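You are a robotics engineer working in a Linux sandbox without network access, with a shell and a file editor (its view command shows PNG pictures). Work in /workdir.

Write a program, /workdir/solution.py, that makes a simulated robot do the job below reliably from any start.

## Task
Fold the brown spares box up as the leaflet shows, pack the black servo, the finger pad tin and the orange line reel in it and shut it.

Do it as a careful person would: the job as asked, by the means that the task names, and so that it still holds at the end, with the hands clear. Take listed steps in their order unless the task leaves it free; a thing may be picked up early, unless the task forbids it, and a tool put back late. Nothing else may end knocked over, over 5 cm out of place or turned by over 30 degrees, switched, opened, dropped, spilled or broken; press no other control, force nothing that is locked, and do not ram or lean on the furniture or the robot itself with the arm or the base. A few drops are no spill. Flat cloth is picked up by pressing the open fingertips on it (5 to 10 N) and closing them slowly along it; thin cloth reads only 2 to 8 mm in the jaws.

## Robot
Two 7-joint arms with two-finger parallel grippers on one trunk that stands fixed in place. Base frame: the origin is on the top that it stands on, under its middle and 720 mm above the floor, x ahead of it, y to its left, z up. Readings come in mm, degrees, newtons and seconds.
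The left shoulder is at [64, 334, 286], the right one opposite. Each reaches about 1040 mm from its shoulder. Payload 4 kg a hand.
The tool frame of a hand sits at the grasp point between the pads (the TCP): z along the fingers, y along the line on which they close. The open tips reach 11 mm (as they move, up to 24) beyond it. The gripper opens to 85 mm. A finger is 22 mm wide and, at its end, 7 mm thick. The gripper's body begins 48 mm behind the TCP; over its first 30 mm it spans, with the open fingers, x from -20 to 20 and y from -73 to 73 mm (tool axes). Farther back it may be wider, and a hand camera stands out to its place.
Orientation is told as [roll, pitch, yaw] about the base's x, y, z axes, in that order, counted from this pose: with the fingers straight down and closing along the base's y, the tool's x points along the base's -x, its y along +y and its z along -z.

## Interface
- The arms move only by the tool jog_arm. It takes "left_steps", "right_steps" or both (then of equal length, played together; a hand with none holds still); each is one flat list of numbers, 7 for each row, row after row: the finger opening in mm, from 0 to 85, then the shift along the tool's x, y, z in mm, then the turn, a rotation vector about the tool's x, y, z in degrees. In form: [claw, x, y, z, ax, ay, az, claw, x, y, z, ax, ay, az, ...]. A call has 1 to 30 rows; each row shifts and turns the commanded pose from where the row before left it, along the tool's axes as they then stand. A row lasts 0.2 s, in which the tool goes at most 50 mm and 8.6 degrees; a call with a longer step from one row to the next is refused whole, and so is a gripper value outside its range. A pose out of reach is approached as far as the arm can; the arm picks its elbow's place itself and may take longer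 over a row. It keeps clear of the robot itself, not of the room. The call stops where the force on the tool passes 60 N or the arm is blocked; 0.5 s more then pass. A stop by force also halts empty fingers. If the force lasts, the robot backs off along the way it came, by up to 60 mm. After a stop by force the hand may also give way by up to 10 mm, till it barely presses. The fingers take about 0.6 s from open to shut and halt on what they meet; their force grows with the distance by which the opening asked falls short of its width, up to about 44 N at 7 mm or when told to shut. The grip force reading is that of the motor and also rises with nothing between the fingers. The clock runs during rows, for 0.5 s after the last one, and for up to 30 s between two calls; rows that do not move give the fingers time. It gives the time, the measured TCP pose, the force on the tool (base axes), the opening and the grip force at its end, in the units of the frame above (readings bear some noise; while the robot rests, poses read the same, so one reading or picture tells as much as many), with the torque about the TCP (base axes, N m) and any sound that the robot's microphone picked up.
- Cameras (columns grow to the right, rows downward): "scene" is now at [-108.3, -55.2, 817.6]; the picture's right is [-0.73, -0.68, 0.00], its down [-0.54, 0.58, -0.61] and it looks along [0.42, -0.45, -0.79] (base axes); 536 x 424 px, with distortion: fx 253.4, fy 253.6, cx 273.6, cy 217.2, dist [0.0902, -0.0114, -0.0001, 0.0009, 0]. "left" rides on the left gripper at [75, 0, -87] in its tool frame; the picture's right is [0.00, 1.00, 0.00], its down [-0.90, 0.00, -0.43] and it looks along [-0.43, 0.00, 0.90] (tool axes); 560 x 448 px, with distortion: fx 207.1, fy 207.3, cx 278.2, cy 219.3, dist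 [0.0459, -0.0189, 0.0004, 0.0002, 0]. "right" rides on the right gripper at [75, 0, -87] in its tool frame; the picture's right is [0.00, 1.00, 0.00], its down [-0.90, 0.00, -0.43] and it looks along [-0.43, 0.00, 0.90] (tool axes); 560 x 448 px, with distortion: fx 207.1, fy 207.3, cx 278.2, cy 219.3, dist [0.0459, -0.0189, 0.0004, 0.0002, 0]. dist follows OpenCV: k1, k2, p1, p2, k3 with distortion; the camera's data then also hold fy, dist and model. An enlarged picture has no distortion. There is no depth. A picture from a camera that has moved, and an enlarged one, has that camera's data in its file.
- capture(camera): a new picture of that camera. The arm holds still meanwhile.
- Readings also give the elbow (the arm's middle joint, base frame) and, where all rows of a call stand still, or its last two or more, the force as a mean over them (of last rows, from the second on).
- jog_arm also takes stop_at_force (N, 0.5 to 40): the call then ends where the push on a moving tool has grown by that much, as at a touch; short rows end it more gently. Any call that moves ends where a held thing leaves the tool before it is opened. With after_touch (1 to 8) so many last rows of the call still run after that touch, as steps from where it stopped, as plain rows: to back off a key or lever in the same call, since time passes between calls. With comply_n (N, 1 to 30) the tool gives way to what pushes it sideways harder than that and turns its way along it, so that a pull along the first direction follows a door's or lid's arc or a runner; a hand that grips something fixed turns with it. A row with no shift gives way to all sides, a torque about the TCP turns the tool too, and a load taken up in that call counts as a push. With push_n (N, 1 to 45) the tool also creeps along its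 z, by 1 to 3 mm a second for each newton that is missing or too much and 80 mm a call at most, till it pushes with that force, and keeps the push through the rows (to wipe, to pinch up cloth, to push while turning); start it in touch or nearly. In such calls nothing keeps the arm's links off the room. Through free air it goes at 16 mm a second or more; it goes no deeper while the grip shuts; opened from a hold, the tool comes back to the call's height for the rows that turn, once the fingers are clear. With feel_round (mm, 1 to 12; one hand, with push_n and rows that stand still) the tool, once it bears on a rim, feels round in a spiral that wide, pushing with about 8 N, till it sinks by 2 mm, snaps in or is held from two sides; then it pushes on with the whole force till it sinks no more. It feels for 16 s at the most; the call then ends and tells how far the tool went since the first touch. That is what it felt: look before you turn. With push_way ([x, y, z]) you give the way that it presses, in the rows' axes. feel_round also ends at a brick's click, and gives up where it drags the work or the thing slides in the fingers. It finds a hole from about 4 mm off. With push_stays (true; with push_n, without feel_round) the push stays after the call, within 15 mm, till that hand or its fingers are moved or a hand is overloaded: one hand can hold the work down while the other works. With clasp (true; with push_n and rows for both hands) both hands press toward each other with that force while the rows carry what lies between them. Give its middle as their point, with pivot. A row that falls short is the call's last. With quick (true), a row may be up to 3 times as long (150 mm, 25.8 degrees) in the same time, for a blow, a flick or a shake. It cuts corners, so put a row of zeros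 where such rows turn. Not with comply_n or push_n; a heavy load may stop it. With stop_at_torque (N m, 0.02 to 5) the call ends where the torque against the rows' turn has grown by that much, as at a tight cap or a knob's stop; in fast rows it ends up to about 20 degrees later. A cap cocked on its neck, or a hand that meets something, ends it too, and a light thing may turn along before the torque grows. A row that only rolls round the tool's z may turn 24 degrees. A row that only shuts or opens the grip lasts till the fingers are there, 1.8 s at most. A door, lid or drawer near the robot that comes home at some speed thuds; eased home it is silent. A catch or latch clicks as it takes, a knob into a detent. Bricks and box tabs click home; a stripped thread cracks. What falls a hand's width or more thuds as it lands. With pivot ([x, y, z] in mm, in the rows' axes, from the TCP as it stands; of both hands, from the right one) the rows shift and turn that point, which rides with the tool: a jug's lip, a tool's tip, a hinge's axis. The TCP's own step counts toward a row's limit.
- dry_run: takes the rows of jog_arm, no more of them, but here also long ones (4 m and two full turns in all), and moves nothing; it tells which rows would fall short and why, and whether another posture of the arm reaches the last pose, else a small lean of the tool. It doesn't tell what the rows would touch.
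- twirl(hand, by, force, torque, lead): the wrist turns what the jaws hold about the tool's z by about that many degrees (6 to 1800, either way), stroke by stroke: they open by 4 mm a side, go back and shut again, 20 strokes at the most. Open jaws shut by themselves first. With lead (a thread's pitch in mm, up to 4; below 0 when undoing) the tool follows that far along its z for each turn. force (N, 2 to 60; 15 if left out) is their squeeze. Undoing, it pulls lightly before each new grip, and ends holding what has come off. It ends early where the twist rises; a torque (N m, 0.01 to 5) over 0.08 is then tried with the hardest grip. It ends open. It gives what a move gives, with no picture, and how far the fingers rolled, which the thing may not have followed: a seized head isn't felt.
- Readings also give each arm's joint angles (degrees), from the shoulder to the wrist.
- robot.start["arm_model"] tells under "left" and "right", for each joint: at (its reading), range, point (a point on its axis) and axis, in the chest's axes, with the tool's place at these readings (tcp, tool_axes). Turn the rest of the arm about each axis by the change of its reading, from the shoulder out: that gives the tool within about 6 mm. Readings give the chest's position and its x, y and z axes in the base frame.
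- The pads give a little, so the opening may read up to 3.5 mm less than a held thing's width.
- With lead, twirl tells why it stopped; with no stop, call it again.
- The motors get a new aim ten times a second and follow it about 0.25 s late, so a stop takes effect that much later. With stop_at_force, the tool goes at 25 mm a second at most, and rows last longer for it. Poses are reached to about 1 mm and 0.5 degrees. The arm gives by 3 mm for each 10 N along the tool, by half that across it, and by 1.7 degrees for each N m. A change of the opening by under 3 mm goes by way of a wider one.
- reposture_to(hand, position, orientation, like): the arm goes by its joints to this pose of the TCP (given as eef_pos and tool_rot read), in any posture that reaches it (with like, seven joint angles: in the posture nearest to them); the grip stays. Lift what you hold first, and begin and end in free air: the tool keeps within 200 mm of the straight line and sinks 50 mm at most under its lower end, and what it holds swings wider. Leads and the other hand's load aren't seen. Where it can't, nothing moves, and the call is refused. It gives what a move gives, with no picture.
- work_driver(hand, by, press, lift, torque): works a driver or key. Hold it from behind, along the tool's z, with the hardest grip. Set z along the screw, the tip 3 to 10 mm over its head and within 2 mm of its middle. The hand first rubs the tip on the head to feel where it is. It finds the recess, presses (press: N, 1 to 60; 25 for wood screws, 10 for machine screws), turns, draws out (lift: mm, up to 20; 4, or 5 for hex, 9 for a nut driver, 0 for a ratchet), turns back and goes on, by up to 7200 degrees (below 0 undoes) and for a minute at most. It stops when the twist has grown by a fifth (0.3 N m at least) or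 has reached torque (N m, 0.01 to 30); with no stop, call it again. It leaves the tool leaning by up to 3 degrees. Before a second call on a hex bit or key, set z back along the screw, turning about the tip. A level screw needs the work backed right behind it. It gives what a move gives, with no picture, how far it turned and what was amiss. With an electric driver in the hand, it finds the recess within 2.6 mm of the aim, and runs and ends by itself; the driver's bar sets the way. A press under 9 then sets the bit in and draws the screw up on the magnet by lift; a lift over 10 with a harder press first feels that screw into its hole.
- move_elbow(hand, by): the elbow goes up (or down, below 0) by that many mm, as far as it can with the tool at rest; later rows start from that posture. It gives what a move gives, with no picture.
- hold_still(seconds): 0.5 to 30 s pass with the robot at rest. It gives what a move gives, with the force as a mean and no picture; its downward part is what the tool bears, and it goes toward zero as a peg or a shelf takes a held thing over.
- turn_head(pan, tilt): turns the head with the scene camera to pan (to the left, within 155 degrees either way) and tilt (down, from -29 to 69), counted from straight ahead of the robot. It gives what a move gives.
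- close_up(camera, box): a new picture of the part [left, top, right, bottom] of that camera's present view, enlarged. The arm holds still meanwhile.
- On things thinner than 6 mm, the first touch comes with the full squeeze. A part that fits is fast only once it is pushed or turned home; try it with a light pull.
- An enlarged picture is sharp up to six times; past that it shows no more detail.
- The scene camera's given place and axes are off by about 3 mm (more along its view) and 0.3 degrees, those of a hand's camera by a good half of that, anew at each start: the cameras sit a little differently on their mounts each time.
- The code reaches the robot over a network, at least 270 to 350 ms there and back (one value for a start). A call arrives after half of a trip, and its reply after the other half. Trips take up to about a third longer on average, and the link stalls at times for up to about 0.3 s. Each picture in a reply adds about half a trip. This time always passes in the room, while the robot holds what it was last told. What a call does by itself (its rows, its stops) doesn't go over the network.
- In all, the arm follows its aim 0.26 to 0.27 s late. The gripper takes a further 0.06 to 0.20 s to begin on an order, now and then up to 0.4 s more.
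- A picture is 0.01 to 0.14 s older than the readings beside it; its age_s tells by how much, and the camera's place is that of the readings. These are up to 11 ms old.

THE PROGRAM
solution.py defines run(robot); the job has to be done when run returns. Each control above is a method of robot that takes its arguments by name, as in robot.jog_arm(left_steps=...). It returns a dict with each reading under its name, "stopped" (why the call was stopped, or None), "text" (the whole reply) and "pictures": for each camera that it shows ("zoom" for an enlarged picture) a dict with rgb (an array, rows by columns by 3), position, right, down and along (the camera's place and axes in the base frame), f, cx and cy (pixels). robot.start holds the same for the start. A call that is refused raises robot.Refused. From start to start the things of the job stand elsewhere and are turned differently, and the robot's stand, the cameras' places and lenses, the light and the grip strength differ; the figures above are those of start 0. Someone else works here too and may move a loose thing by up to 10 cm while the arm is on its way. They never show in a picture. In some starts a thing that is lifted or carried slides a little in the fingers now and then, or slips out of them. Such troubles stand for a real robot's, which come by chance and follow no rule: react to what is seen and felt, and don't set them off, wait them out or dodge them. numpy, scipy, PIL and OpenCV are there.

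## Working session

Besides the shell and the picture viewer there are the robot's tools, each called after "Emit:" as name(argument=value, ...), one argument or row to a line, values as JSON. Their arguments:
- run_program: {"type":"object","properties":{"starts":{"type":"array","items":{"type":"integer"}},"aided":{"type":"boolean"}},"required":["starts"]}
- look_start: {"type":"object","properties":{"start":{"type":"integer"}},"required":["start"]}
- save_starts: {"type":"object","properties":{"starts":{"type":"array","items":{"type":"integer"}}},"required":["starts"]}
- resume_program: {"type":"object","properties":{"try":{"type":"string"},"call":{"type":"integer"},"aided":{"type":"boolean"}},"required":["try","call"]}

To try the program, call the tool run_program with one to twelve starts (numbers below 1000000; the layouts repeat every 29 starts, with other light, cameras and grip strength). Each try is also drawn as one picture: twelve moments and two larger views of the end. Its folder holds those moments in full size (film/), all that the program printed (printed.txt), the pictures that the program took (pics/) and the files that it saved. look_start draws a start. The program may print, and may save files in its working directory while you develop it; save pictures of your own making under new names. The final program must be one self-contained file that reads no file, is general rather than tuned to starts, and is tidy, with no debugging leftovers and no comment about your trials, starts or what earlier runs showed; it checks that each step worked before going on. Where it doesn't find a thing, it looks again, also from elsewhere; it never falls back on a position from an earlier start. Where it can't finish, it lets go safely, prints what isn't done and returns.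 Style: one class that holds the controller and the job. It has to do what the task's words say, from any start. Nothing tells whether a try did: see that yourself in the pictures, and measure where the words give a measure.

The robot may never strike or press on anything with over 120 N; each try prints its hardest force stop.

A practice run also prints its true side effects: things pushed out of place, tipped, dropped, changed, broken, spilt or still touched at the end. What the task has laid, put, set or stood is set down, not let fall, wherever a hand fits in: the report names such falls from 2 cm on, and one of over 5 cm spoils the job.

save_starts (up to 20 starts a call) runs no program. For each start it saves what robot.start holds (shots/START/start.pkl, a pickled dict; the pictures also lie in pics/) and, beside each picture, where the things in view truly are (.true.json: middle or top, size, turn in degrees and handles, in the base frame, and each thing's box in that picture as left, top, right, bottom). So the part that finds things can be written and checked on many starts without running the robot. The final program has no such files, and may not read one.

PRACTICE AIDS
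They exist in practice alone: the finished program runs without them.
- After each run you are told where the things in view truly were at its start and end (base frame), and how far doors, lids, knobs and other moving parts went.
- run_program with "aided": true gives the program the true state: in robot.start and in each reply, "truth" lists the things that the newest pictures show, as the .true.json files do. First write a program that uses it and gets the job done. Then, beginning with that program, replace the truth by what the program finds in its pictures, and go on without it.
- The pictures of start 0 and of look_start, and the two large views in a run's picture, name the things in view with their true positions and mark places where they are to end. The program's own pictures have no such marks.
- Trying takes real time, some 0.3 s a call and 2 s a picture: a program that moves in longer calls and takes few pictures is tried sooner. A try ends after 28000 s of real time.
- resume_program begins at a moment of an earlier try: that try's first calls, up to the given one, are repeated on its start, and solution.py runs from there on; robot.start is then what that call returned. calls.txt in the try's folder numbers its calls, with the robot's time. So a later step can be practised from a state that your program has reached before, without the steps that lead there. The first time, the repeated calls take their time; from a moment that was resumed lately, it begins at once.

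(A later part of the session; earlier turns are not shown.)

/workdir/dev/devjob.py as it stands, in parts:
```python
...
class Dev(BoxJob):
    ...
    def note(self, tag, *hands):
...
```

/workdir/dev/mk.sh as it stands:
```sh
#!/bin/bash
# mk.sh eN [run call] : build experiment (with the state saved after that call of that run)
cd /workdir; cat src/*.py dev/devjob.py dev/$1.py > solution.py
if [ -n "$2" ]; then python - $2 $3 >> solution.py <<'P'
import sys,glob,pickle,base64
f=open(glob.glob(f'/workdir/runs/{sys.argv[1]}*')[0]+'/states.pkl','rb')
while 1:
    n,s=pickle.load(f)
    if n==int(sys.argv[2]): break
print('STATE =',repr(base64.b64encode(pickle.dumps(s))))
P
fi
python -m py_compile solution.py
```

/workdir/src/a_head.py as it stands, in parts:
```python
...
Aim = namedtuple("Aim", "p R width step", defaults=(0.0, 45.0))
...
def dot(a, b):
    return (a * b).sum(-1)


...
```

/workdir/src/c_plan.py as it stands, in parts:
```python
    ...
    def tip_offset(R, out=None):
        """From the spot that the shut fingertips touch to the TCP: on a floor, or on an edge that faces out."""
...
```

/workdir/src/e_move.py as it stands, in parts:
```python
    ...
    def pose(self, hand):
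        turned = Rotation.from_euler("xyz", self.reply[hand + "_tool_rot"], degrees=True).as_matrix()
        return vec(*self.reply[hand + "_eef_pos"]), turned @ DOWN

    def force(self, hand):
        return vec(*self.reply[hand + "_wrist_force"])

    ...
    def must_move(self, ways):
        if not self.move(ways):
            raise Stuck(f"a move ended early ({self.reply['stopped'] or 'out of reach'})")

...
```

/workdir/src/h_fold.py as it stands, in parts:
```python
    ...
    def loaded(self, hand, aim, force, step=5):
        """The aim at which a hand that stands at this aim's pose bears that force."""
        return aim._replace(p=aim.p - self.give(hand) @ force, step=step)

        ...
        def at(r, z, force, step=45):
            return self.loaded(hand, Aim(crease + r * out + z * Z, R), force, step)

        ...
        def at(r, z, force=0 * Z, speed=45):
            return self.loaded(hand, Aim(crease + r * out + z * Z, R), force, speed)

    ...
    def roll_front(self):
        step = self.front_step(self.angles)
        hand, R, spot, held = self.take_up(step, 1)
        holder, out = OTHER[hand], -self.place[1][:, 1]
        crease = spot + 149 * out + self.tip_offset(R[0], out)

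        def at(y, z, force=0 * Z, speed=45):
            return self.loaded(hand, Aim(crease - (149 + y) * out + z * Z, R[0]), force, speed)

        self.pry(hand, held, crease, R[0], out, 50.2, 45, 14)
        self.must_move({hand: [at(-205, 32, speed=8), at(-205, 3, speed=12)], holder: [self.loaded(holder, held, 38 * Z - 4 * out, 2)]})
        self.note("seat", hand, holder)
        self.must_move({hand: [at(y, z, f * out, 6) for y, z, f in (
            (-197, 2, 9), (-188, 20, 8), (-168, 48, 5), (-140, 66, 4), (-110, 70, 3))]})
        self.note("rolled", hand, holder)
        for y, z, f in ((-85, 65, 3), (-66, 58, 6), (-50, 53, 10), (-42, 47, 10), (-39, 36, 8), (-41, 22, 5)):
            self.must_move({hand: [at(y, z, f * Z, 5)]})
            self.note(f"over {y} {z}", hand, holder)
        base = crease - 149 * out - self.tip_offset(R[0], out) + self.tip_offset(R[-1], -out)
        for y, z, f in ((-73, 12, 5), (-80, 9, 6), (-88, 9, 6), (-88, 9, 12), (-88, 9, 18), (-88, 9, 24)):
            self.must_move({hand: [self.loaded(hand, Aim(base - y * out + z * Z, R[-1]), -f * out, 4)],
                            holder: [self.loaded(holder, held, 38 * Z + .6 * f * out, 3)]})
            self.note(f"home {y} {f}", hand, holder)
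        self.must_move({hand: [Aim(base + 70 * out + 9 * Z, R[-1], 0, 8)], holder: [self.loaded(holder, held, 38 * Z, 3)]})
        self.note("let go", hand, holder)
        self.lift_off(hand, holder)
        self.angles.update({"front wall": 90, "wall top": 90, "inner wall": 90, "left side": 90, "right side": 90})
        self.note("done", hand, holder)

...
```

Emit:
resume_program(
  try="030_start17",
  call=135,
  aided=true,
)

```text
start 17: the program ran to its end; ended at 339 s after 13 calls; force stops 1, the hardest at 64 N; side effects: kit box is still touched; kit box inner is still touched; picture: runs/031_start17/film.png
truly, at the start (base frame, mm): brown spares box middle [259.0, 289.0, 2.0], turned 17.0 degrees; black servo middle [91.0, -174.0, 10.0], turned -64.0 degrees; brown spares box inside top [258.0, 291.0, 3.0], turned 17.0 degrees; finger pad tin middle [96.0, 142.0, 10.0], turned 12.0 degrees; orange line reel middle [238.0, -94.0, 10.0], turned 108.0 degrees; leaflet middle [530.0, 357.0, 133.0], turned -88.0 degrees; brown spares box right lid wing middle [288.0, 551.0, 2.0], turned to 0.0 degrees (shut 90.0, open 0.0); brown spares box inner wall middle [311.0, 121.0, 2.0], turned to 0.0 degrees (shut 90.0, open 0.0); brown spares box right back ear middle [333.0, 439.0, 2.0], turned to 0.0 degrees (shut 90.0, open 0.0); brown spares box wall top middle [303.0, 147.0, 2.0], turned to -0.0 degrees (shut 90.0, open 0.0); brown spares box front wall middle [295.0, 173.0, 2.0], turned to -0.0 degrees (shut 90.0, open 0.0); brown spares box right front ear middle [406.0, 207.0, 2.0], turned to -0.0 degrees (shut 90.0, open 0.0); brown spares box left front ear middle [185.0, 138.0, 2.0], turned to -0.0 degrees (shut 90.0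, open 0.0); brown spares box right side middle [370.0, 324.0, 2.0], turned to 0.0 degrees (shut 90.0, open 0.0); brown spares box lid middle [188.0, 516.0, 2.0], turned to 0.0 degrees (shut 90.0, open 0.0); brown spares box back wall middle [223.0, 405.0, 2.0], turned to -0.0 degrees (shut 90.0, open 0.0)
truly, at the end (base frame, mm): brown spares box middle [361.0, -83.0, 2.0], turned 48.0 degrees; black servo middle [91.0, -174.0, 10.0], turned -64.0 degrees; finger pad tin middle [177.0, -212.0, 10.0], turned 78.0 degrees; orange line reel middle [329.0, -330.0, 10.0], turned -180.0 degrees; brown spares box inner wall middle [414.0, -130.0, 48.0], turned to 15.8 degrees (shut 90.0, open 0.0); brown spares box wall top middle [434.0, -148.0, 51.0], turned to 88.2 degrees (shut 90.0, open 0.0); brown spares box back wall middle [271.0, -2.0, 2.0], turned to 0.1 degrees (shut 90.0, open 0.0); brown spares box right back ear middle [331.0, 29.0, 25.0], turned to 81.2 degrees (shut 90.0, open 0.0); brown spares box front wall middle [435.0, -149.0, 26.0], turned to 84.6 degrees (shut 90.0, open 0.0); brown spares box right front ear middle [472.0, -99.0, 25.0], turned to 89.4 degrees (shut 90.0, open 0.0); brown spares box left back ear middle [244.0, -66.0, 27.0], turned to 77.9 degrees (shut 90.0, open 0.0); brown spares box right side middle [422.0, -15.0, 26.0], turned to 91.4 degrees (shut 90.0, open 0.0); brown spares box left side middle [300.0, -152.0, 26.0], turned to 88.8 degrees (shut 90.0, open 0.0); brown spares box lid middle [185.0, 75.0, 2.0], turned to -0.1 degrees (shut 90.0, open 0.0); brown spares box right lid wing middle [253.0, 156.0, 2.0], turned to 0.9 degrees (shut 90.0, open 0.0); brown spares box left lid wing middle [111.0, -2.0, 2.0],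 turned to 0.6 degrees (shut 90.0, open 0.0)
truly, parts that move: brown spares box right lid wing turns from 90 (shut) to 0 (open) degrees: 0 at the start, 0 to 0.9 on the way, 0.9 at the end; brown spares box inner wall turns from 90 (shut) to 0 (open) degrees: 0 at the start, 0 to 19.7 on the way, 15.8 at the end; brown spares box right back ear turns from 90 (shut) to 0 (open) degrees: 0 at the start, -41.4 to 157.9 on the way, 81.2 at the end; brown spares box wall top turns from 90 (shut) to 0 (open) degrees: -0 at the start, -0 to 88.2 on the way, 88.2 at the end; brown spares box front wall turns from 90 (shut) to 0 (open) degrees: -0 at the start, -0.1 to 85.9 on the way, 84.6 at the end; brown spares box right front ear turns from 90 (shut) to 0 (open) degrees: -0 at the start, -41.4 to 144.8 on the way, 89.4 at the end; brown spares box left front ear turns from 90 (shut) to 0 (open) degrees: -0 at the start, -41 to 165.2 on the way, 89.2 at the end; brown spares box right side turns from 90 (shut) to 0 (open) degrees: 0 at the start, 0 to 93.3 on the way, 91.4 at the end
```

```bash
cd /workdir && cat $(ls -d runs/*|tail -1)/log.txt
```

```text
  plan 29 right push x [-0. -1. -0.] z [ 0.  0. -1.] [  15.  -222.4   25.4] hold [15. 75.  3.] x [-0.7 -0.7  0. ] z [ 0.2 -0.2 -1. ]
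138 315 down: r tip[  14.3 -220.5   -0.1] e[ 0 -2  2] F[-2  1  8] | LS90 LBE78 RBE81 RS87 LFE85 RFE74 | box [1. 1.] 0.0 
139 318 push: r tip[  15.6 -209.2   -0.2] e[ 0 -9  3] F[-2 -7  7] | LS90 LBE78 RBE81 RS87 LFE85 RFE74 | box [1. 1.] 0.0 
140 322 pried: r tip[  15.7 -196.9   33.9] e[  1 -12   4] F[  0 -13   7] | LS90 LBE78 RBE81 RS87 LFE85 WT23 IW20 RFE74 | box [1. 1.] 0.0 
141 324 seat: r tip[  15.  -214.7    2.1] e[ 0  0 -1] F[ 0 -1  0] | LS90 LBE78 RBE81 RS87 LFE85 WT7 IW5 RFE74 | box [1. 1.] 0.0 
142 329 rolled: r tip[  14.7 -121.5   69.3] e[-1 -4  0] F[ 0 -3  1] | LS89 LBE78 RBE81 RS82 FW38 LFE85 WT69 IW19 RFE77 | box [1. 1.] 0.0 
143 331 over -85 65: r tip[ 14.3 -97.5  63.7] e[ 0 -3  0] F[ 0 -2  2] | LS89 LBE78 RBE81 RS81 FW52 LFE86 WT82 IW19 RFE81 | box [1. 1.] 0.0 
144 333 over -66 58: r tip[ 14.4 -75.9  55.5] e[ 0 -1  1] F[ 1 -1  4] | LS88 LBE78 RBE81 RS85 FW72 LFE88 WT84 IW18 RFE106 | box [1. 1.] 0.0 
145 335 over -50 53: r tip[ 14.1 -62.3  50.1] e[ 1 -3  2] F[ 1 -3  8] | LS88 LBE78 RBE81 RS92 FW85 LFE89 WT86 IW16 RFE119 | box [1. 1.] 0.0 
146 336 over -42 47: r tip[ 15.  -57.   49.2] e[ 2 -6  7] F[-1 -6 16] | LS88 LBE78 RBE81 RS92 FW86 LFE89 WT86 IW16 RFE119 | box [1. 1.] 0.0 
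147 337 over -39 36: r tip[ 15.1 -56.5  48.5] e[ 1 -8 17] F[ -7 -11  38] | LS88 LBE78 RBE81 RS92 FW86 LFE89 WT86 IW16 RFE119 | box [1. 1.] 0.0 
STOP jog_arm stopped in row 3 (right hand): the force on the tool passed its limit at 64 N (the reading
Traceback (most recent call last):
  File "solution.py", line 997, in run
    j.roll_front(); j.snap((0,-60,20),40)
    ~~~~~~~~~~~~^^
  File "solution.py", line 886, in roll_front
    self.must_move({hand: [at(y, z, f * Z, 5)]})
    ~~~~~~~~~~~~~~^^^^^^^^^^^^^^^^^^^^^^^^^^^^^^
  File "solution.py", line 459, in must_move
    raise Stuck(f"a move ended early ({self.reply['stopped'] or 'out of reach'})")
<run_path>.Stuck: a move ended early (stopped in row 3 (right hand): the force on the tool passed its limit at 64 N (the readings are from after the stop); the commanded pose is now the measured one)
```

```bash
cd /workdir && python - <<'P'
s=open('src/h_fold.py').read()
a=s.index('        self.must_move({hand: [at(y, z, f * out, 6) for y, z, f in ('); b=s.index('        base = crease - 149')
s=s[:a]+'''        for y, z, f, g in ((-197, 2, 9, 0), (-188, 12, 8, 0), (-170, 20, 6, 0), (-150, 27, 6, 0), (-135, 36, 6, 0), (-118, 41, 6, 0), (-98, 42, 9, 0),
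                           (-97, 52, 8, 0), (-90, 56, 6, 4), (-78, 58, 4, 5), (-62, 56, 3, 6), (-48, 52, 2, 10), (-42, 47, 0, 10), (-39, 36, 0, 8), (-41, 22, -3, 5)):
            self.must_move({hand: [at(y, z, f * out + g * Z, 5)]})
            self.note(f"over {y} {z}", hand, holder)
            if self.force(hand)[2] > 28: return
'''+s[b:]
open('src/h_fold.py','w').write(s)
P
dev/mk.sh e10 030 135 && python dev/fake.py 17 | cut -c1-100 | tail -3
```

```text
163 50 let go: r tip[ 15.  -49.9   9.7] e[0 0 0] F[0 0 0] | LS85 LBE77 | box [209. 327.] -31.0 
164 52 done: r tip[ 15.  -49.9  75.8] e[0 0 0] F[0 0 0] | LS85 LBE77 | box [209. 327.] -31.0 
 0.9114055633544922
```

Emit:
resume_program(
  try="030_start17",
  call=135,
  aided=true,
)

```text
start 17: the program ran to its end; ended at 358 s after 30 calls; force stops 0; side effects: none; picture: runs/032_start17/film.png
truly, at the start (base frame, mm): brown spares box middle [259.0, 289.0, 2.0], turned 17.0 degrees; black servo middle [91.0, -174.0, 10.0], turned -64.0 degrees; brown spares box inside top [258.0, 291.0, 3.0], turned 17.0 degrees; finger pad tin middle [96.0, 142.0, 10.0], turned 12.0 degrees; orange line reel middle [238.0, -94.0, 10.0], turned 108.0 degrees; leaflet middle [530.0, 357.0, 133.0], turned -88.0 degrees; brown spares box right lid wing middle [288.0, 551.0, 2.0], turned to 0.0 degrees (shut 90.0, open 0.0); brown spares box inner wall middle [311.0, 121.0, 2.0], turned to 0.0 degrees (shut 90.0, open 0.0); brown spares box right back ear middle [333.0, 439.0, 2.0], turned to 0.0 degrees (shut 90.0, open 0.0); brown spares box wall top middle [303.0, 147.0, 2.0], turned to -0.0 degrees (shut 90.0, open 0.0); brown spares box front wall middle [295.0, 173.0, 2.0], turned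 to -0.0 degrees (shut 90.0, open 0.0); brown spares box right front ear middle [406.0, 207.0, 2.0], turned to -0.0 degrees (shut 90.0, open 0.0); brown spares box left front ear middle [185.0, 138.0, 2.0], turned to -0.0 degrees (shut 90.0, open 0.0); brown spares box right side middle [370.0, 324.0, 2.0], turned to 0.0 degrees (shut 90.0, open 0.0); brown spares box lid middle [188.0, 516.0, 2.0], turned to 0.0 degrees (shut 90.0, open 0.0); brown spares box back wall middle [223.0, 405.0, 2.0], turned to -0.0 degrees (shut 90.0, open 0.0)
truly, at the end (base frame, mm): brown spares box middle [360.0, -82.0, 2.0], turned 48.0 degrees; black servo middle [91.0, -174.0, 10.0], turned -64.0 degrees; brown spares box inside top [359.0, -80.0, 3.0], turned 48.0 degrees; finger pad tin middle [177.0, -212.0, 10.0], turned 78.0 degrees; orange line reel middle [329.0, -330.0, 10.0], turned -180.0 degrees; brown spares box right back ear middle [331.0, 31.0, 26.0], turned to 81.2 degrees (shut 90.0, open 0.0); brown spares box right front ear middle [477.0, -101.0, 26.0], turned to 77.3 degrees (shut 90.0, open 0.0); brown spares box back wall middle [270.0, -1.0, 2.0], turned to 0.1 degrees (shut 90.0, open 0.0); brown spares box left back ear middle [244.0, -64.0, 26.0], turned to 77.8 degrees (shut 90.0, open 0.0); brown spares box inner wall middle [473.0, -182.0, 42.0], turned to 11.8 degrees (shut 90.0, open 0.0); brown spares box front wall middle [451.0, -162.0, 6.0], turned to 11.6 degrees (shut 90.0, open 0.0); brown spares box left front ear middle [391.0, -192.0, 26.0], turned to 84.7 degrees (shut 90.0, open 0.0); brown spares box right side middle [421.0, -13.0, 26.0], turned to 89.7 degrees (shut 90.0, open 0.0); brown spares box wall top middle [469.0, -179.0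, 15.0], turned to 57.4 degrees (shut 90.0, open 0.0); brown spares box left side middle [300.0, -150.0, 26.0], turned to 90.5 degrees (shut 90.0, open 0.0); brown spares box lid middle [183.0, 76.0, 2.0], turned to -0.1 degrees (shut 90.0, open 0.0)
truly, parts that move: brown spares box right lid wing turns from 90 (shut) to 0 (open) degrees: 0 at the start, 0 to 0 on the way, 0 at the end; brown spares box inner wall turns from 90 (shut) to 0 (open) degrees: 0 at the start, 0 to 28.7 on the way, 11.8 at the end; brown spares box right back ear turns from 90 (shut) to 0 (open) degrees: 0 at the start, 0 to 81.2 on the way, 81.2 at the end; brown spares box wall top turns from 90 (shut) to 0 (open) degrees: -0 at the start, -0 to 104.1 on the way, 57.4 at the end; brown spares box front wall turns from 90 (shut) to 0 (open) degrees: -0 at the start, -0.1 to 29.2 on the way, 11.6 at the end; brown spares box right front ear turns from 90 (shut) to 0 (open) degrees: -0 at the start, -0 to 106.4 on the way, 77.3 at the end; brown spares box left front ear turns from 90 (shut) to 0 (open) degrees: -0 at the start, -0 to 106.8 on the way, 84.7 at the end; brown spares box right side turns from 90 (shut) to 0 (open) degrees: 0 at the start, 0 to 89.8 on the way, 89.7 at the end
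```

```bash
cd /workdir && cat $(ls -d runs/*|tail -1)/log.txt | sed 's/LBE[0-9]* RBE[0-9]* //'
```

```text
  plan 29 right push x [-0. -1. -0.] z [ 0.  0. -1.] [  15.  -222.4   25.4] hold [15. 75.  3.] x [-0.7 -0.7  0. ] z [ 0.2 -0.2 -1. ]
138 315 down: r tip[  14.3 -221.3   -0.1] e[ 0 -2  2] F[-1  1  8] | LS90 RS87 LFE85 RFE74 | box [1. 1.] 0.0 
139 317 push: r tip[  15.6 -209.2   -0.2] e[ 0 -9  3] F[-2 -8  7] | LS90 RS87 LFE85 RFE74 | box [1. 1.] 0.0 
140 321 pried: r tip[  15.9 -196.5   34.2] e[  2 -12   4] F[  0 -13   7] | LS90 RS87 LFE85 WT23 IW20 RFE74 | box [1. 1.] 0.0 
141 324 seat: r tip[  14.8 -214.9    1.8] e[ 0  0 -1] F[-1  0 -1] | LS90 RS87 LFE85 WT7 IW6 RFE74 | box [1. 1.] 0.0 
142 325 over -197 2: r tip[  15.7 -207.6    2.1] e[ 0 -7  1] F[-1 -8  0] | LS90 RS87 LFE85 WT8 IW6 RFE74 | box [1. 1.] 0.0 
143 326 over -188 12: r tip[  16.  -204.2   13.3] e[  1 -12   2] F[ -2 -13   3] | LS90 RS87 LFE85 WT14 IW13 RFE74 | box [1. 1.] 0.0 
144 328 over -170 20: r tip[  15.1 -179.2   19.8] e[ 0 -4  1] F[ 0 -5  3] | LS90 RS87 FW5 LFE85 WT33 IW29 RFE74 | box [1. 1.] 0.0 
145 330 over -150 27: r tip[  15.  -159.3   25.9] e[ 0 -4  0] F[ 0 -4  1] | LS90 RS87 FW11 LFE85 WT50 IW29 RFE74 | box [1. 1.] 0.0 
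146 331 over -135 36: r tip[  14.9 -145.6   34.9] e[ 0 -5  0] F[-2 -7  1] | LS90 RS86 FW22 LFE85 WT79 IW24 RFE74 | box [1. 1.] 0.0 
147 333 over -118 41: r tip[  15.3 -128.2   41.3] e[ 0 -4  1] F[ 1 -6  4] | LS90 RS86 FW26 LFE85 WT99 IW22 RFE82 | box [1. 1.] 0.0 
148 335 over -98 42: r tip[  17.3 -111.7   46.6] e[ 2 -9  5] F[  0 -11  10] | LS90 RS90 FW29 LFE107 WT104 IW22 RFE106 | box [1. 1.] 0.0 
149 336 over -97 52: r tip[  16.4 -103.2   50.8] e[ 1 -2  0] F[ 0 -1  2] | LS90 RS90 FW15 LFE86 WT104 IW21 RFE80 | box [1. 1.] 0.0 
150 338 over -90 56: r tip[ 15.3 -96.7  53.2] e[ 1 -1  0] F[-1 -2  1] | LS90 RS90 FW14 LFE85 WT102 IW20 RFE80 | box [1. 1.] 0.0 
151 339 over -78 58: r tip[ 14.3 -86.4  55.5] e[ 0 -2  0] F[0 1 0] | LS90 RS90 FW12 LFE85 WT58 IW12 RFE78 | box [1. 1.] 0.0 
152 341 over -62 56: r tip[ 13.6 -70.5  52.3] e[ 0 -1  0] F[ 1 -1  0] | LS90 RS90 FW12 LFE85 WT58 IW12 RFE78 | box [1. 1.] 0.0 
153 342 over -48 52: r tip[ 12.7 -55.5  45.7] e[ 0  0 -1] F[-1 -1  0] | LS90 RS90 FW12 LFE85 WT58 IW12 RFE78 | box [1. 1.] 0.0 
154 343 over -42 47: r tip[ 13.6 -51.8  41.2] e[ 0 -1 -1] F[0 0 0] | LS90 RS90 FW12 LFE85 WT58 IW12 RFE78 | box [1. 1.] 0.0 
155 345 over -39 36: r tip[ 14.2 -49.8  31.1] e[ 1 -2 -1] F[0 0 0] | LS90 RS90 FW12 LFE85 WT58 IW12 RFE78 | box [1. 1.] 0.0 
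156 346 over -41 22: r tip[ 14.5 -52.6  17.7] e[ 0  0 -2] F[0 0 0] | LS90 RS90 FW12 LFE85 WT58 IW12 RFE78 | box [1. 1.] 0.0 
157 347 home -73 5: r tip[ 14.9 -64.8  11.6] e[ 0 -1 -1] F[1 0 0] | LS90 RS90 FW12 LFE85 WT58 IW12 RFE78 | box [1. 1.] 0.0 
158 349 home -80 6: r tip[ 15.2 -72.6   8. ] e[ 0 -2 -2] F[0 0 0] | LS90 RS90 FW12 LFE85 WT58 IW12 RFE78 | box [1. 1.] 0.0 
159 350 home -88 6: r tip[ 15.2 -81.2   8.6] e[ 0 -2 -1] F[ 0 -1  0] | LS90 RS90 FW12 LFE85 WT58 IW12 RFE78 | box [1. 1.] 0.0 
160 351 home -88 12: r tip[ 15.  -84.7   8.6] e[ 0 -2 -1] F[-1  1 -1] | LS90 RS90 FW12 LFE85 WT58 IW12 RFE77 | box [1. 1.] 0.0 
161 352 home -88 18: r tip[ 14.3 -88.6   9.3] e[-1 -2 -1] F[ 0  1 -1] | LS90 RS90 FW12 LFE85 WT58 IW12 RFE77 | box [1. 2.] 0.0 
162 353 home -88 24: r tip[ 15.2 -91.    8.4] e[ 0 -1 -2] F[-1  0  0] | LS90 RS90 FW12 LFE85 WT57 IW12 RFE77 | box [1. 2.] 0.0 
163 355 let go: r tip[ 15.3 -58.4   7.4] e[ 0 -1 -2] F[0 0 0] | LS90 RS90 FW12 LFE85 WT57 IW12 RFE77 | box [1. 2.] 0.0 
164 358 done: r tip[ 16.  -57.2  72.2] e[ 1  1 -4] F[-1 -1  0] | LS90 RS90 FW12 LFE85 WT57 IW12 RFE77 | box [1. 3.] 0.0 
```

```bash
cd /workdir && python - <<'P'
s=open('src/h_fold.py').read()
a=s.index('        for y, z, f, g in ((-197, 2, 9, 0)'); b=s.index('        base = crease - 149')
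s=s[:a]+'''        self.must_move({hand: [at(y, z, f * out, 6) for y, z, f in (
            (-197, 2, 9), (-188, 20, 8), (-168, 48, 5), (-140, 66, 4), (-110, 71, 3), (-82, 68, 2))]})
        self.note("rolled", hand, holder)
        self.must_move({hand: [at(-100, 85, speed=15), at(-160, 88, speed=20), at(-158, 10, speed=20)]})
        self.note("back", hand, holder)
        for y, z, f, g in ((-141, 10, 5, 0), (-132, 21, 6, 0), (-122, 29, 6, 0), (-111, 34, 6, 0), (-97, 37, 10, 0),
                           (-97, 52, 8, 0), (-90, 57, 6, 3), (-78, 60, 4, 3), (-62, 58, 3, 4), (-48, 53, 2, 8), (-42, 47, 0, 10), (-39, 36, 0, 8), (-41, 22, -3, 5)):
            self.must_move({hand: [at(y, z, f * out + g * Z, 5)]})
            self.note(f"over {y} {z}", hand, holder)
            if self.force(hand)[2] > 28: return
'''+s[b:]
open('src/h_fold.py','w').write(s)
P
dev/mk.sh e10 030 135 && python dev/fake.py 17 | cut -c1-100 | tail -3
```

```text
163 56 let go: r tip[ 15.  -49.9   9.7] e[0 0 0] F[0 0 0] | LS85 LBE77 | box [209. 327.] -31.0 
164 59 done: r tip[ 15.  -49.9  75.8] e[0 0 0] F[0 0 0] | LS85 LBE77 | box [209. 327.] -31.0 
 0.8173065185546875
```

Emit:
resume_program(
  try="030_start17",
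  call=135,
  aided=true,
)

```text
start 17: the program ran to its end; ended at 353 s after 22 calls; force stops 0; side effects: kit box is still touched; kit box inner is still touched; picture: runs/033_start17/film.png
truly, at the start (base frame, mm): brown spares box middle [259.0, 289.0, 2.0], turned 17.0 degrees; black servo middle [91.0, -174.0, 10.0], turned -64.0 degrees; brown spares box inside top [258.0, 291.0, 3.0], turned 17.0 degrees; finger pad tin middle [96.0, 142.0, 10.0], turned 12.0 degrees; orange line reel middle [238.0, -94.0, 10.0], turned 108.0 degrees; leaflet middle [530.0, 357.0, 133.0], turned -88.0 degrees; brown spares box right lid wing middle [288.0, 551.0, 2.0], turned to 0.0 degrees (shut 90.0, open 0.0); brown spares box inner wall middle [311.0, 121.0, 2.0], turned to 0.0 degrees (shut 90.0, open 0.0); brown spares box right back ear middle [333.0, 439.0, 2.0], turned to 0.0 degrees (shut 90.0, open 0.0); brown spares box wall top middle [303.0, 147.0, 2.0], turned to -0.0 degrees (shut 90.0, open 0.0); brown spares box front wall middle [295.0, 173.0, 2.0], turned to -0.0 degrees (shut 90.0, open 0.0); brown spares box right front ear middle [406.0, 207.0, 2.0], turned to -0.0 degrees (shut 90.0, open 0.0); brown spares box left front ear middle [185.0, 138.0, 2.0], turned to -0.0 degrees (shut 90.0, open 0.0); brown spares box right side middle [370.0, 324.0, 2.0], turned to 0.0 degrees (shut 90.0, open 0.0); brown spares box lid middle [188.0, 516.0, 2.0], turned to 0.0 degrees (shut 90.0, open 0.0); brown spares box back wall middle [223.0, 405.0, 2.0], turned to -0.0 degrees (shut 90.0, open 0.0)
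truly, at the end (base frame, mm): brown spares box middle [361.0, -83.0, 1.0], turned 48.0 degrees; black servo middle [91.0, -174.0, 10.0], turned -64.0 degrees; finger pad tin middle [177.0, -212.0, 10.0], turned 78.0 degrees; orange line reel middle [329.0, -330.0, 10.0], turned -180.0 degrees; brown spares box wall top middle [411.0, -127.0, 39.0], turned to 105.4 degrees (shut 90.0, open 0.0); brown spares box inner wall middle [395.0, -114.0, 21.0], turned to -9.7 degrees (shut 90.0, open 0.0); brown spares box back wall middle [271.0, -2.0, 2.0], turned to 0.4 degrees (shut 90.0, open 0.0); brown spares box front wall middle [423.0, -138.0, 22.0], turned to 124.7 degrees (shut 90.0, open 0.0); brown spares box right back ear middle [349.0, 50.0, 38.0], turned to 80.9 degrees (shut 90.0, open 0.0); brown spares box right front ear middle [480.0, -47.0, 22.0], turned to 170.4 degrees (shut 90.0, open 0.0); brown spares box left back ear middle [227.0, -85.0, 38.0], turned to 77.5 degrees (shut 90.0, open 0.0); brown spares box right side middle [434.0, -1.0, 18.0], turned to 43.4 degrees (shut 90.0, open 0.0); brown spares box left front ear middle [339.0, -205.0, 22.0], turned to 170.4 degrees (shut 90.0, open 0.0); brown spares box left side middle [288.0, -165.0, 18.0], turned to 43.4 degrees (shut 90.0, open 0.0); brown spares box lid middle [184.0, 75.0, 2.0], turned to -0.4 degrees (shut 90.0, open 0.0); brown spares box right lid wing middle [252.0, 157.0, 2.0], turned to 0.9 degrees (shut 90.0, open 0.0)
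truly, parts that move: brown spares box right lid wing turns from 90 (shut) to 0 (open) degrees: 0 at the start, 0 to 0.9 on the way, 0.9 at the end; brown spares box inner wall turns from 90 (shut) to 0 (open) degrees: 0 at the start, -9.7 to 20.9 on the way, -9.7 at the end; brown spares box right back ear turns from 90 (shut) to 0 (open) degrees: 0 at the start, 0 to 81.2 on the way, 80.9 at the end; brown spares box wall top turns from 90 (shut) to 0 (open) degrees: -0 at the start, -0 to 105.4 on the way, 105.4 at the end; brown spares box front wall turns from 90 (shut) to 0 (open) degrees: -0 at the start, -0.1 to 124.7 on the way, 124.7 at the end; brown spares box right front ear turns from 90 (shut) to 0 (open) degrees: -0 at the start, -0 to 170.7 on the way, 170.4 at the end; brown spares box left front ear turns from 90 (shut) to 0 (open) degrees: -0 at the start, -0 to 170.7 on the way, 170.4 at the end; brown spares box right side turns from 90 (shut) to 0 (open) degrees: 0 at the start, 0 to 86.9 on the way, 43.4 at the end
```

```bash
cd /workdir && cat $(ls -d runs/*|tail -1)/log.txt | sed 's/LBE[0-9]* RBE[0-9]* //; s/| box.*0.0 //' | tail -n +5
```

```text
141 324 seat: r tip[  14.9 -214.9    2.4] e[0 0 0] F[ 0 -1  0] | LS90 RS87 LFE85 WT7 IW6 RFE74 
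142 330 rolled: r tip[ 14.6 -90.8  67.2] e[-1  0  0] F[-1 -2  2] | LS88 RS81 FW62 LFE87 WT71 IW20 RFE83 
143 333 back: r tip[  16.5 -168.3    9.2] e[ 1 -1 -1] F[0 0 0] | LS88 RS81 FW29 LFE85 WT38 IW10 RFE74 
144 335 over -141 10: r tip[  15.7 -148.1    8.2] e[ 1 -1 -1] F[ 0 -1  1] | LS88 RS80 FW38 LFE85 WT47 IW11 RFE74 
145 336 over -132 21: r tip[  14.9 -139.1   17.5] e[ 0 -1 -3] F[ 0 -2  0] | LS88 RS79 FW50 LFE86 WT39 IW10 RFE78 
146 338 over -122 29: r tip[  15.3 -128.4   25.7] e[ 0 -1 -3] F[ 0 -2 -2] | LS88 RS79 FW64 LFE87 WT35 IW9 RFE83 
147 339 over -111 34: r tip[  14.5 -116.6   31.5] e[-1  0 -2] F[ 1 -3  0] | LS88 RS79 FW79 LFE88 WT35 IW9 RFE87 
148 341 over -97 37: r tip[  15.  -106.9   34.7] e[ 0 -6 -1] F[ -1 -11  -1] | LS87 RS79 FW91 LFE96 WT34 IW9 RFE95 1
149 342 over -97 52: r tip[  15.6 -105.4   48.6] e[ 1 -3 -3] F[ 0 -6 -2] | BW2 LS87 RS79 FW91 LFE100 WT34 IW9 RFE96 2
150 344 over -90 57: r tip[  15.7 -103.5   53.7] e[ 1 -7 -1] F[  2 -12  -1] | BW4 LS87 RS80 FW91 LFE113 WT34 IW9 RFE96 3
151 345 over -78 60: r tip[ 15.3 -93.6  58.6] e[ 1 -8  1] F[  1 -13  -2] | BW6 LS73 RS73 FW102 LFE151 WT34 IW9 RFE149 5
152 347 over -62 58: r tip[ 14.7 -70.   56.3] e[0 0 1] F[ 0 -1  2] | LS56 RS56 FW109 LFE140 WT44 IW10 RFE140 
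153 348 over -48 53: r tip[ 14.1 -57.   49.5] e[ 0 -1  1] F[ 0 -3  5] | LS58 RS58 FW113 LFE153 WT54 IW12 RFE153 
154 350 over -42 47: r tip[ 14.2 -54.7  46.6] e[ 1 -3  5] F[-2 -4 13] | LS57 RS57 FW115 LFE157 WT64 IW11 RFE157 
155 351 over -39 36: r tip[ 14.3 -51.1  40.4] e[ 1 -3  8] F[-7 -1 22] | LS51 RS51 FW120 LFE167 WT86 IW8 RFE167 
156 352 over -41 22: r tip[ 14.2 -50.2  36.3] e[ 0  2 17] F[-12   7  42] | LS45 RS45 FW124 LFE171 WT105 IW-8 RFE171 
```

```bash
cd /workdir && python - <<'P'
s=open('src/h_fold.py').read()
a=s.index('        self.must_move({hand: [at(y, z, f * out, 6) for y, z, f in ('); b=s.index('        base = crease - 149')
s=s[:a]+'''        self.must_move({hand: [at(y, z, f * out, 6) for y, z, f in (
            (-197, 2, 9), (-188, 20, 8), (-168, 48, 5), (-140, 66, 4), (-110, 71, 3), (-82, 67, 2))]})
        self.note("rolled", hand, holder)
        for y, z, f, g in ((-70, 60, 2, 3), (-66, 52, 1, 8), (-72, 64, 1, 2), (-60, 57, 2, 4), (-48, 53, 2, 8), (-42, 47, 0, 10), (-39, 36, 0, 8), (-41, 22, -3, 5)):
            self.must_move({hand: [at(y, z, f * out + g * Z, 5)]})
            self.note(f"over {y} {z}", hand, holder)
            if self.force(hand)[2] > 28: return
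'''+s[b:]
open('src/h_fold.py','w').write(s)
P
dev/mk.sh e10 030 135 && python dev/fake.py 17 | cut -c1-100 | tail -2
```

```text
158 48 done: r tip[ 15.  -49.9  75.8] e[0 0 0] F[0 0 0] | LS85 LBE77 | box [209. 327.] -31.0 
 0.8792757987976074
```

Emit:
resume_program(
  try="030_start17",
  call=135,
  aided=true,
)

```text
start 17: the program ran to its end; ended at 354 s after 24 calls; force stops 0; side effects: none; picture: runs/034_start17/film.png
truly, at the start (base frame, mm): brown spares box middle [259.0, 289.0, 2.0], turned 17.0 degrees; black servo middle [91.0, -174.0, 10.0], turned -64.0 degrees; brown spares box inside top [258.0, 291.0, 3.0], turned 17.0 degrees; finger pad tin middle [96.0, 142.0, 10.0], turned 12.0 degrees; orange line reel middle [238.0, -94.0, 10.0], turned 108.0 degrees; leaflet middle [530.0, 357.0, 133.0], turned -88.0 degrees; brown spares box right lid wing middle [288.0, 551.0, 2.0], turned to 0.0 degrees (shut 90.0, open 0.0); brown spares box inner wall middle [311.0, 121.0, 2.0], turned to 0.0 degrees (shut 90.0, open 0.0); brown spares box right back ear middle [333.0, 439.0, 2.0], turned to 0.0 degrees (shut 90.0, open 0.0); brown spares box wall top middle [303.0, 147.0, 2.0], turned to -0.0 degrees (shut 90.0, open 0.0); brown spares box front wall middle [295.0, 173.0, 2.0], turned to -0.0 degrees (shut 90.0, open 0.0); brown spares box right front ear middle [406.0, 207.0, 2.0], turned to -0.0 degrees (shut 90.0, open 0.0); brown spares box left front ear middle [185.0, 138.0, 2.0], turned to -0.0 degrees (shut 90.0, open 0.0); brown spares box right side middle [370.0, 324.0, 2.0], turned to 0.0 degrees (shut 90.0, open 0.0); brown spares box lid middle [188.0, 516.0, 2.0], turned to 0.0 degrees (shut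 90.0, open 0.0); brown spares box back wall middle [223.0, 405.0, 2.0], turned to -0.0 degrees (shut 90.0, open 0.0)
truly, at the end (base frame, mm): brown spares box middle [365.0, -84.0, 2.0], turned 49.0 degrees; black servo middle [91.0, -174.0, 10.0], turned -64.0 degrees; brown spares box inside top [363.0, -83.0, 3.0], turned 49.0 degrees; finger pad tin middle [177.0, -212.0, 10.0], turned 78.0 degrees; orange line reel middle [329.0, -330.0, 10.0], turned -180.0 degrees; brown spares box inner wall middle [445.0, -154.0, 61.0], turned to 36.2 degrees (shut 90.0, open 0.0); brown spares box wall top middle [460.0, -167.0, 43.0], turned to 56.0 degrees (shut 90.0, open 0.0); brown spares box right back ear middle [334.0, 29.0, 26.0], turned to 81.2 degrees (shut 90.0, open 0.0); brown spares box front wall middle [449.0, -158.0, 21.0], turned to 50.6 degrees (shut 90.0, open 0.0); brown spares box left back ear middle [248.0, -67.0, 26.0], turned to 77.8 degrees (shut 90.0, open 0.0); brown spares box left front ear middle [395.0, -193.0, 26.0], turned to 87.2 degrees (shut 90.0, open 0.0); brown spares box back wall middle [273.0, -4.0, 2.0], turned to 0.1 degrees (shut 90.0, open 0.0); brown spares box right side middle [425.0, -15.0, 26.0], turned to 89.9 degrees (shut 90.0, open 0.0); brown spares box left side middle [304.0, -153.0, 26.0], turned to 90.0 degrees (shut 90.0, open 0.0); brown spares box lid middle [186.0, 72.0, 2.0], turned to -0.2 degrees (shut 90.0, open 0.0); brown spares box right lid wing middle [254.0, 155.0, 2.0], turned to 0.9 degrees (shut 90.0, open 0.0)
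truly, parts that move: brown spares box right lid wing turns from 90 (shut) to 0 (open) degrees: 0 at the start, 0 to 0.9 on the way, 0.9 at the end; brown spares box inner wall turns from 90 (shut) to 0 (open) degrees: 0 at the start, 0 to 66 on the way, 36.2 at the end; brown spares box right back ear turns from 90 (shut) to 0 (open) degrees: 0 at the start, 0 to 81.2 on the way, 81.2 at the end; brown spares box wall top turns from 90 (shut) to 0 (open) degrees: -0 at the start, -0 to 98.2 on the way, 56 at the end; brown spares box front wall turns from 90 (shut) to 0 (open) degrees: -0 at the start, -0.1 to 90.5 on the way, 50.6 at the end; brown spares box right front ear turns from 90 (shut) to 0 (open) degrees: -0 at the start, -0 to 92.8 on the way, 87.2 at the end; brown spares box left front ear turns from 90 (shut) to 0 (open) degrees: -0 at the start, -0 to 90 on the way, 87.2 at the end; brown spares box right side turns from 90 (shut) to 0 (open) degrees: 0 at the start, 0 to 90 on the way, 89.9 at the end
```

```bash
cd /workdir && cat $(ls -d runs/*|tail -1)/log.txt | sed 's/LBE[0-9]* RBE[0-9]* //; s/| box.*0.0 //' | tail -n +5
```

```text
141 324 seat: r tip[  15.2 -215.2    2.6] e[0 0 0] F[ 0 -1  0] | LS90 RS87 LFE85 WT6 IW7 RFE74 
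142 330 rolled: r tip[ 14.8 -91.5  65.8] e[ 0 -1 -1] F[ 0 -2  3] | LS88 RS81 FW62 LFE87 WT69 IW25 RFE83 
143 332 over -70 60: r tip[ 14.7 -79.6  58.8] e[ 0 -1  1] F[ 0 -2  4] | LS88 RS84 FW72 LFE88 WT74 IW25 RFE93 
144 333 over -66 52: r tip[ 14.7 -76.2  51.1] e[ 1 -1  3] F[ 2 -2  8] | LS89 RS89 FW74 LFE89 WT86 IW22 RFE89 
145 335 over -72 64: r tip[ 13.6 -82.5  61.4] e[-1 -1 -1] F[-1 -1  2] | LS89 RS89 FW68 LFE88 WT78 IW19 RFE88 
146 336 over -60 57: r tip[ 14.5 -68.2  53.4] e[ 0  0 -1] F[ 1 -2  3] | LS89 RS89 FW80 LFE89 WT80 IW19 RFE89 
147 338 over -48 53: r tip[ 13.8 -56.5  48.7] e[0 0 0] F[0 0 3] | LS89 RS89 FW90 LFE90 WT82 IW18 RFE90 
148 339 over -42 47: r tip[ 13.7 -50.3  42.1] e[0 1 0] F[0 0 4] | LS89 RS89 FW90 LFE90 WT90 IW19 RFE90 
149 340 over -39 36: r tip[ 15.6 -48.3  32.9] e[2 0 1] F[0 0 4] | LS90 RS90 FW90 LFE90 WT97 IW25 RFE90 
150 342 over -41 22: r tip[ 15.5 -51.5  21.7] e[1 1 2] F[1 2 5] | LS90 RS90 FW90 LFE90 WT98 IW40 RFE90 
151 343 home -73 5: r tip[ 15.3 -60.8  13.3] e[0 3 1] F[0 5 3] | LS90 RS90 FW90 LFE90 WT98 IW59 RFE90 
152 344 home -80 6: r tip[ 15.5 -63.3  13.1] e[0 8 3] F[-3 14 13] | LS90 RS90 FW89 LFE90 WT97 IW62 RFE90 
153 346 home -88 6: r tip[ 15.4 -64.6  13.3] e[ 0 14  4] F[-2 23 15] | LS90 RS90 FW89 LFE90 WT96 IW63 RFE90 
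154 347 home -88 12: r tip[ 15.8 -66.3  13.3] e[ 1 16  3] F[-1 27 14] | LS90 RS90 FW89 LFE90 WT96 IW64 RFE90 
155 348 home -88 18: r tip[ 15.7 -66.7  13.4] e[ 0 19  3] F[-1 33 15] | LS90 RS90 FW89 LFE90 WT95 IW65 RFE90 | box [ 1. -2.] 1.0 
156 349 home -88 24: r tip[ 15.6 -68.7  13.4] e[ 0 21  3] F[ 1 34 15] | LS90 RS90 FW89 LFE90 WT94 IW66 RFE90 | box [ 1. -4.] 1.0 
157 351 let go: r tip[ 15.1 -57.9   7.7] e[ 0  0 -2] F[1 2 0] | LS90 RS90 FW88 LFE90 WT93 IW57 RFE90 | box [ 1. -4.] 1.0 
158 353 done: r tip[ 13.  -59.4  73.5] e[-2 -2 -2] F[0 0 1] | LS90 RS90 FW51 LFE87 WT56 IW36 RFE87 | box [ 3. -2.] 1.0 
```

```bash
cd /workdir && python - <<'P'
s=open('src/h_fold.py').read()
a=s.index('        for y, z, f, g in ((-70, 60, 2, 3)'); b=s.index('        self.must_move({hand: [Aim(base + 70')
s=s[:a]+'''        self.must_move({hand: [at(y, z, f * out + g * Z, 5) for y, z, f, g in (
            (-70, 60, 2, 3), (-66, 52, 1, 8), (-72, 64, 1, 2), (-60, 57, 2, 4), (-48, 52, 1, 5), (-42, 46, 0, 5))]})
        self.note("over", hand, holder)
        base = crease - 149 * out - self.tip_offset(R[0], out) + self.tip_offset(R[-1], -out)
        self.must_move({hand: [at(-39, 36, 4 * Z, 5), at(-41, 22, 4 * Z - 2 * out, 5)]})
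        for y, z, f, g in ((-70, 11, 3, 2), (-73, 10, 6, 1), (-76, 13, 12, -1), (-80, 15, 18, -2), (-85, 16, 20, -2), (-88, 17, 20, -2), (-88, 8, 12, 5)):
            self.must_move({hand: [self.loaded(hand, Aim(base - y * out + z * Z, R[-1]), g * Z - f * out, 4)],
                            holder: [self.loaded(holder, held, 38 * Z + .6 * f * out, 3)]})
            self.note(f"home {y} {f}", hand, holder)
'''+s[b:]
open('src/h_fold.py','w').write(s)
P
dev/mk.sh e10 030 135 && python dev/fake.py 17 | cut -c1-100 | tail -2
```

```text
153 44 done: r tip[ 15.  -49.9  75.8] e[0 0 0] F[0 0 0] | LS85 LBE77 | box [209. 327.] -31.0 
 0.9650180339813232
```

Emit:
resume_program(
  try="030_start17",
  call=135,
  aided=true,
)

```text
start 17: the program ran to its end; ended at 350 s after 19 calls; force stops 0; side effects: none; picture: runs/035_start17/film.png
truly, at the start (base frame, mm): brown spares box middle [259.0, 289.0, 2.0], turned 17.0 degrees; black servo middle [91.0, -174.0, 10.0], turned -64.0 degrees; brown spares box inside top [258.0, 291.0, 3.0], turned 17.0 degrees; finger pad tin middle [96.0, 142.0, 10.0], turned 12.0 degrees; orange line reel middle [238.0, -94.0, 10.0], turned 108.0 degrees; leaflet middle [530.0, 357.0, 133.0], turned -88.0 degrees; brown spares box right lid wing middle [288.0, 551.0, 2.0], turned to 0.0 degrees (shut 90.0, open 0.0); brown spares box inner wall middle [311.0, 121.0, 2.0], turned to 0.0 degrees (shut 90.0, open 0.0); brown spares box right back ear middle [333.0, 439.0, 2.0], turned to 0.0 degrees (shut 90.0, open 0.0); brown spares box wall top middle [303.0, 147.0, 2.0], turned to -0.0 degrees (shut 90.0, open 0.0); brown spares box front wall middle [295.0, 173.0, 2.0], turned to -0.0 degrees (shut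 90.0, open 0.0); brown spares box right front ear middle [406.0, 207.0, 2.0], turned to -0.0 degrees (shut 90.0, open 0.0); brown spares box left front ear middle [185.0, 138.0, 2.0], turned to -0.0 degrees (shut 90.0, open 0.0); brown spares box right side middle [370.0, 324.0, 2.0], turned to 0.0 degrees (shut 90.0, open 0.0); brown spares box lid middle [188.0, 516.0, 2.0], turned to 0.0 degrees (shut 90.0, open 0.0); brown spares box back wall middle [223.0, 405.0, 2.0], turned to -0.0 degrees (shut 90.0, open 0.0)
truly, at the end (base frame, mm): brown spares box middle [362.0, -83.0, 2.0], turned 49.0 degrees; black servo middle [91.0, -174.0, 10.0], turned -64.0 degrees; brown spares box inside top [360.0, -82.0, 3.0], turned 49.0 degrees; finger pad tin middle [177.0, -212.0, 10.0], turned 78.0 degrees; orange line reel middle [329.0, -330.0, 10.0], turned -180.0 degrees; brown spares box inner wall middle [440.0, -153.0, 56.0], turned to 47.9 degrees (shut 90.0, open 0.0); brown spares box wall top middle [457.0, -167.0, 42.0], turned to 55.5 degrees (shut 90.0, open 0.0); brown spares box right back ear middle [331.0, 29.0, 26.0], turned to 81.1 degrees (shut 90.0, open 0.0); brown spares box front wall middle [446.0, -158.0, 20.0], turned to 49.9 degrees (shut 90.0, open 0.0); brown spares box back wall middle [270.0, -3.0, 2.0], turned to 0.1 degrees (shut 90.0, open 0.0); brown spares box left back ear middle [244.0, -67.0, 26.0], turned to 77.8 degrees (shut 90.0, open 0.0); brown spares box left front ear middle [392.0, -193.0, 26.0], turned to 87.2 degrees (shut 90.0, open 0.0); brown spares box right side middle [422.0, -15.0, 26.0], turned to 89.9 degrees (shut 90.0, open 0.0); brown spares box left side middle [301.0, -152.0, 26.0], turned to 89.9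 degrees (shut 90.0, open 0.0); brown spares box lid middle [183.0, 73.0, 2.0], turned to -0.1 degrees (shut 90.0, open 0.0); brown spares box right lid wing middle [251.0, 155.0, 2.0], turned to 0.9 degrees (shut 90.0, open 0.0)
truly, parts that move: brown spares box right lid wing turns from 90 (shut) to 0 (open) degrees: 0 at the start, 0 to 0.9 on the way, 0.9 at the end; brown spares box inner wall turns from 90 (shut) to 0 (open) degrees: 0 at the start, 0 to 89.1 on the way, 47.9 at the end; brown spares box right back ear turns from 90 (shut) to 0 (open) degrees: 0 at the start, 0 to 81.2 on the way, 81.1 at the end; brown spares box wall top turns from 90 (shut) to 0 (open) degrees: -0 at the start, -0 to 98.2 on the way, 55.5 at the end; brown spares box front wall turns from 90 (shut) to 0 (open) degrees: -0 at the start, -0.1 to 90.5 on the way, 49.9 at the end; brown spares box right front ear turns from 90 (shut) to 0 (open) degrees: -0 at the start, -0 to 90 on the way, 87.1 at the end; brown spares box left front ear turns from 90 (shut) to 0 (open) degrees: -0 at the start, -0 to 90 on the way, 87.2 at the end; brown spares box right side turns from 90 (shut) to 0 (open) degrees: 0 at the start, 0 to 90 on the way, 89.9 at the end
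```

```bash
cd /workdir && cat $(ls -d runs/*|tail -1)/log.txt | sed 's/LBE[0-9]* RBE[0-9]* //; s/| box.*0.0 //' | tail -n +5
```

```text
141 324 seat: r tip[  15.1 -214.5    1.8] e[ 0  0 -1] F[ 0 -1  0] | LS90 RS87 LFE85 WT7 IW6 RFE74 
142 330 rolled: r tip[ 15.1 -92.   66.5] e[ 0 -2  0] F[-1 -2  2] | LS88 RS81 FW61 LFE87 WT73 IW20 RFE83 
143 335 over: r tip[ 13.6 -51.5  42.5] e[-1  0 -1] F[1 0 4] | LS90 RS90 FW90 LFE90 WT93 IW16 RFE90 
145 338 home -70 3: r tip[ 14.1 -56.8   9.8] e[-1  2 -1] F[0 3 2] | LS90 RS90 FW90 LFE90 WT98 IW56 RFE90 
146 339 home -73 6: r tip[ 14.  -59.2   8.6] e[-1  5 -2] F[0 6 1] | LS90 RS90 FW90 LFE90 WT97 IW59 RFE90 
147 340 home -76 12: r tip[ 13.7 -62.3  10.5] e[-1  8 -4] F[ 0 12 -2] | LS90 RS90 FW89 LFE90 WT96 IW64 RFE90 
148 342 home -80 18: r tip[ 13.5 -63.8  13.1] e[-2 14 -4] F[ 0 20 -2] | LS90 RS90 FW89 LFE90 WT95 IW64 RFE90 
149 343 home -85 20: r tip[ 14.8 -71.2  16.8] e[-1 13 -2] F[ 0 23  3] | LS90 RS90 FW89 LFE90 WT83 IW83 RFE90 | box [ 1. -1.] 1.0 
150 344 home -88 20: r tip[ 14.7 -72.7  16.9] e[-1 14 -2] F[ 0 24  3] | LS90 RS90 FW89 LFE90 WT80 IW87 RFE90 | box [ 1. -1.] 1.0 
151 346 home -88 12: r tip[ 15.1 -71.9  11.2] e[ 1 10  5] F[ 0 18 15] | LS90 RS90 FW89 LFE90 WT79 IW89 RFE90 | box [ 1. -3.] 1.0 
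152 347 let go: r tip[ 14.6 -57.    7.7] e[ 0  1 -2] F[0 1 1] | LS90 RS90 FW87 LFE90 WT78 IW71 RFE90 | box [ 1. -3.] 1.0 
153 350 done: r tip[ 14.9 -58.   74.8] e[ 0 -1 -1] F[0 0 0] | LS90 RS90 FW50 LFE87 WT56 IW48 RFE87 | box [1. 1.] 1.0 
```

```bash
cd /workdir && python - <<'P'
s=open('src/h_fold.py').read()
a=s.index('        for y, z, f, g in ((-70, 11, 3, 2)'); b=s.index('        self.must_move({hand: [Aim(base + 70')
s=s[:a]+'''
        def push(y, z, f, g, speed=4):
            self.must_move({hand: [self.loaded(hand, Aim(base - y * out + z * Z, R[-1]), g * Z - f * out, speed)],
                            holder: [self.loaded(holder, held, 46 * Z + .6 * f * out, 3)]})
            self.note(f"home {y:.0f} {z} {f}", hand, holder)
            return dot(base - self.pose(hand)[0], out)

        y = push(-70, 10, 4, 2)
        for _ in range(3):
            push(y - 2, 9, 14, -2)
            push(max(y - 10, -89), 13, 24, -4, 3)
            y = push(max(y - 18, -89), 20, 26, -4, 2)
            y = push(y, 20, 9, 0)
            y = push(y - 1, 9, 9, 3)
'''+s[b:]
open('src/h_fold.py','w').write(s)
P
dev/mk.sh e10 030 135 && python dev/fake.py 17 | cut -c1-100 | tail -2
```

```text
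162 64 done: r tip[ 15.  -49.9  75.8] e[0 0 0] F[0 0 0] | LS85 LBE77 | box [209. 327.] -31.0 
 0.7963192462921143
```

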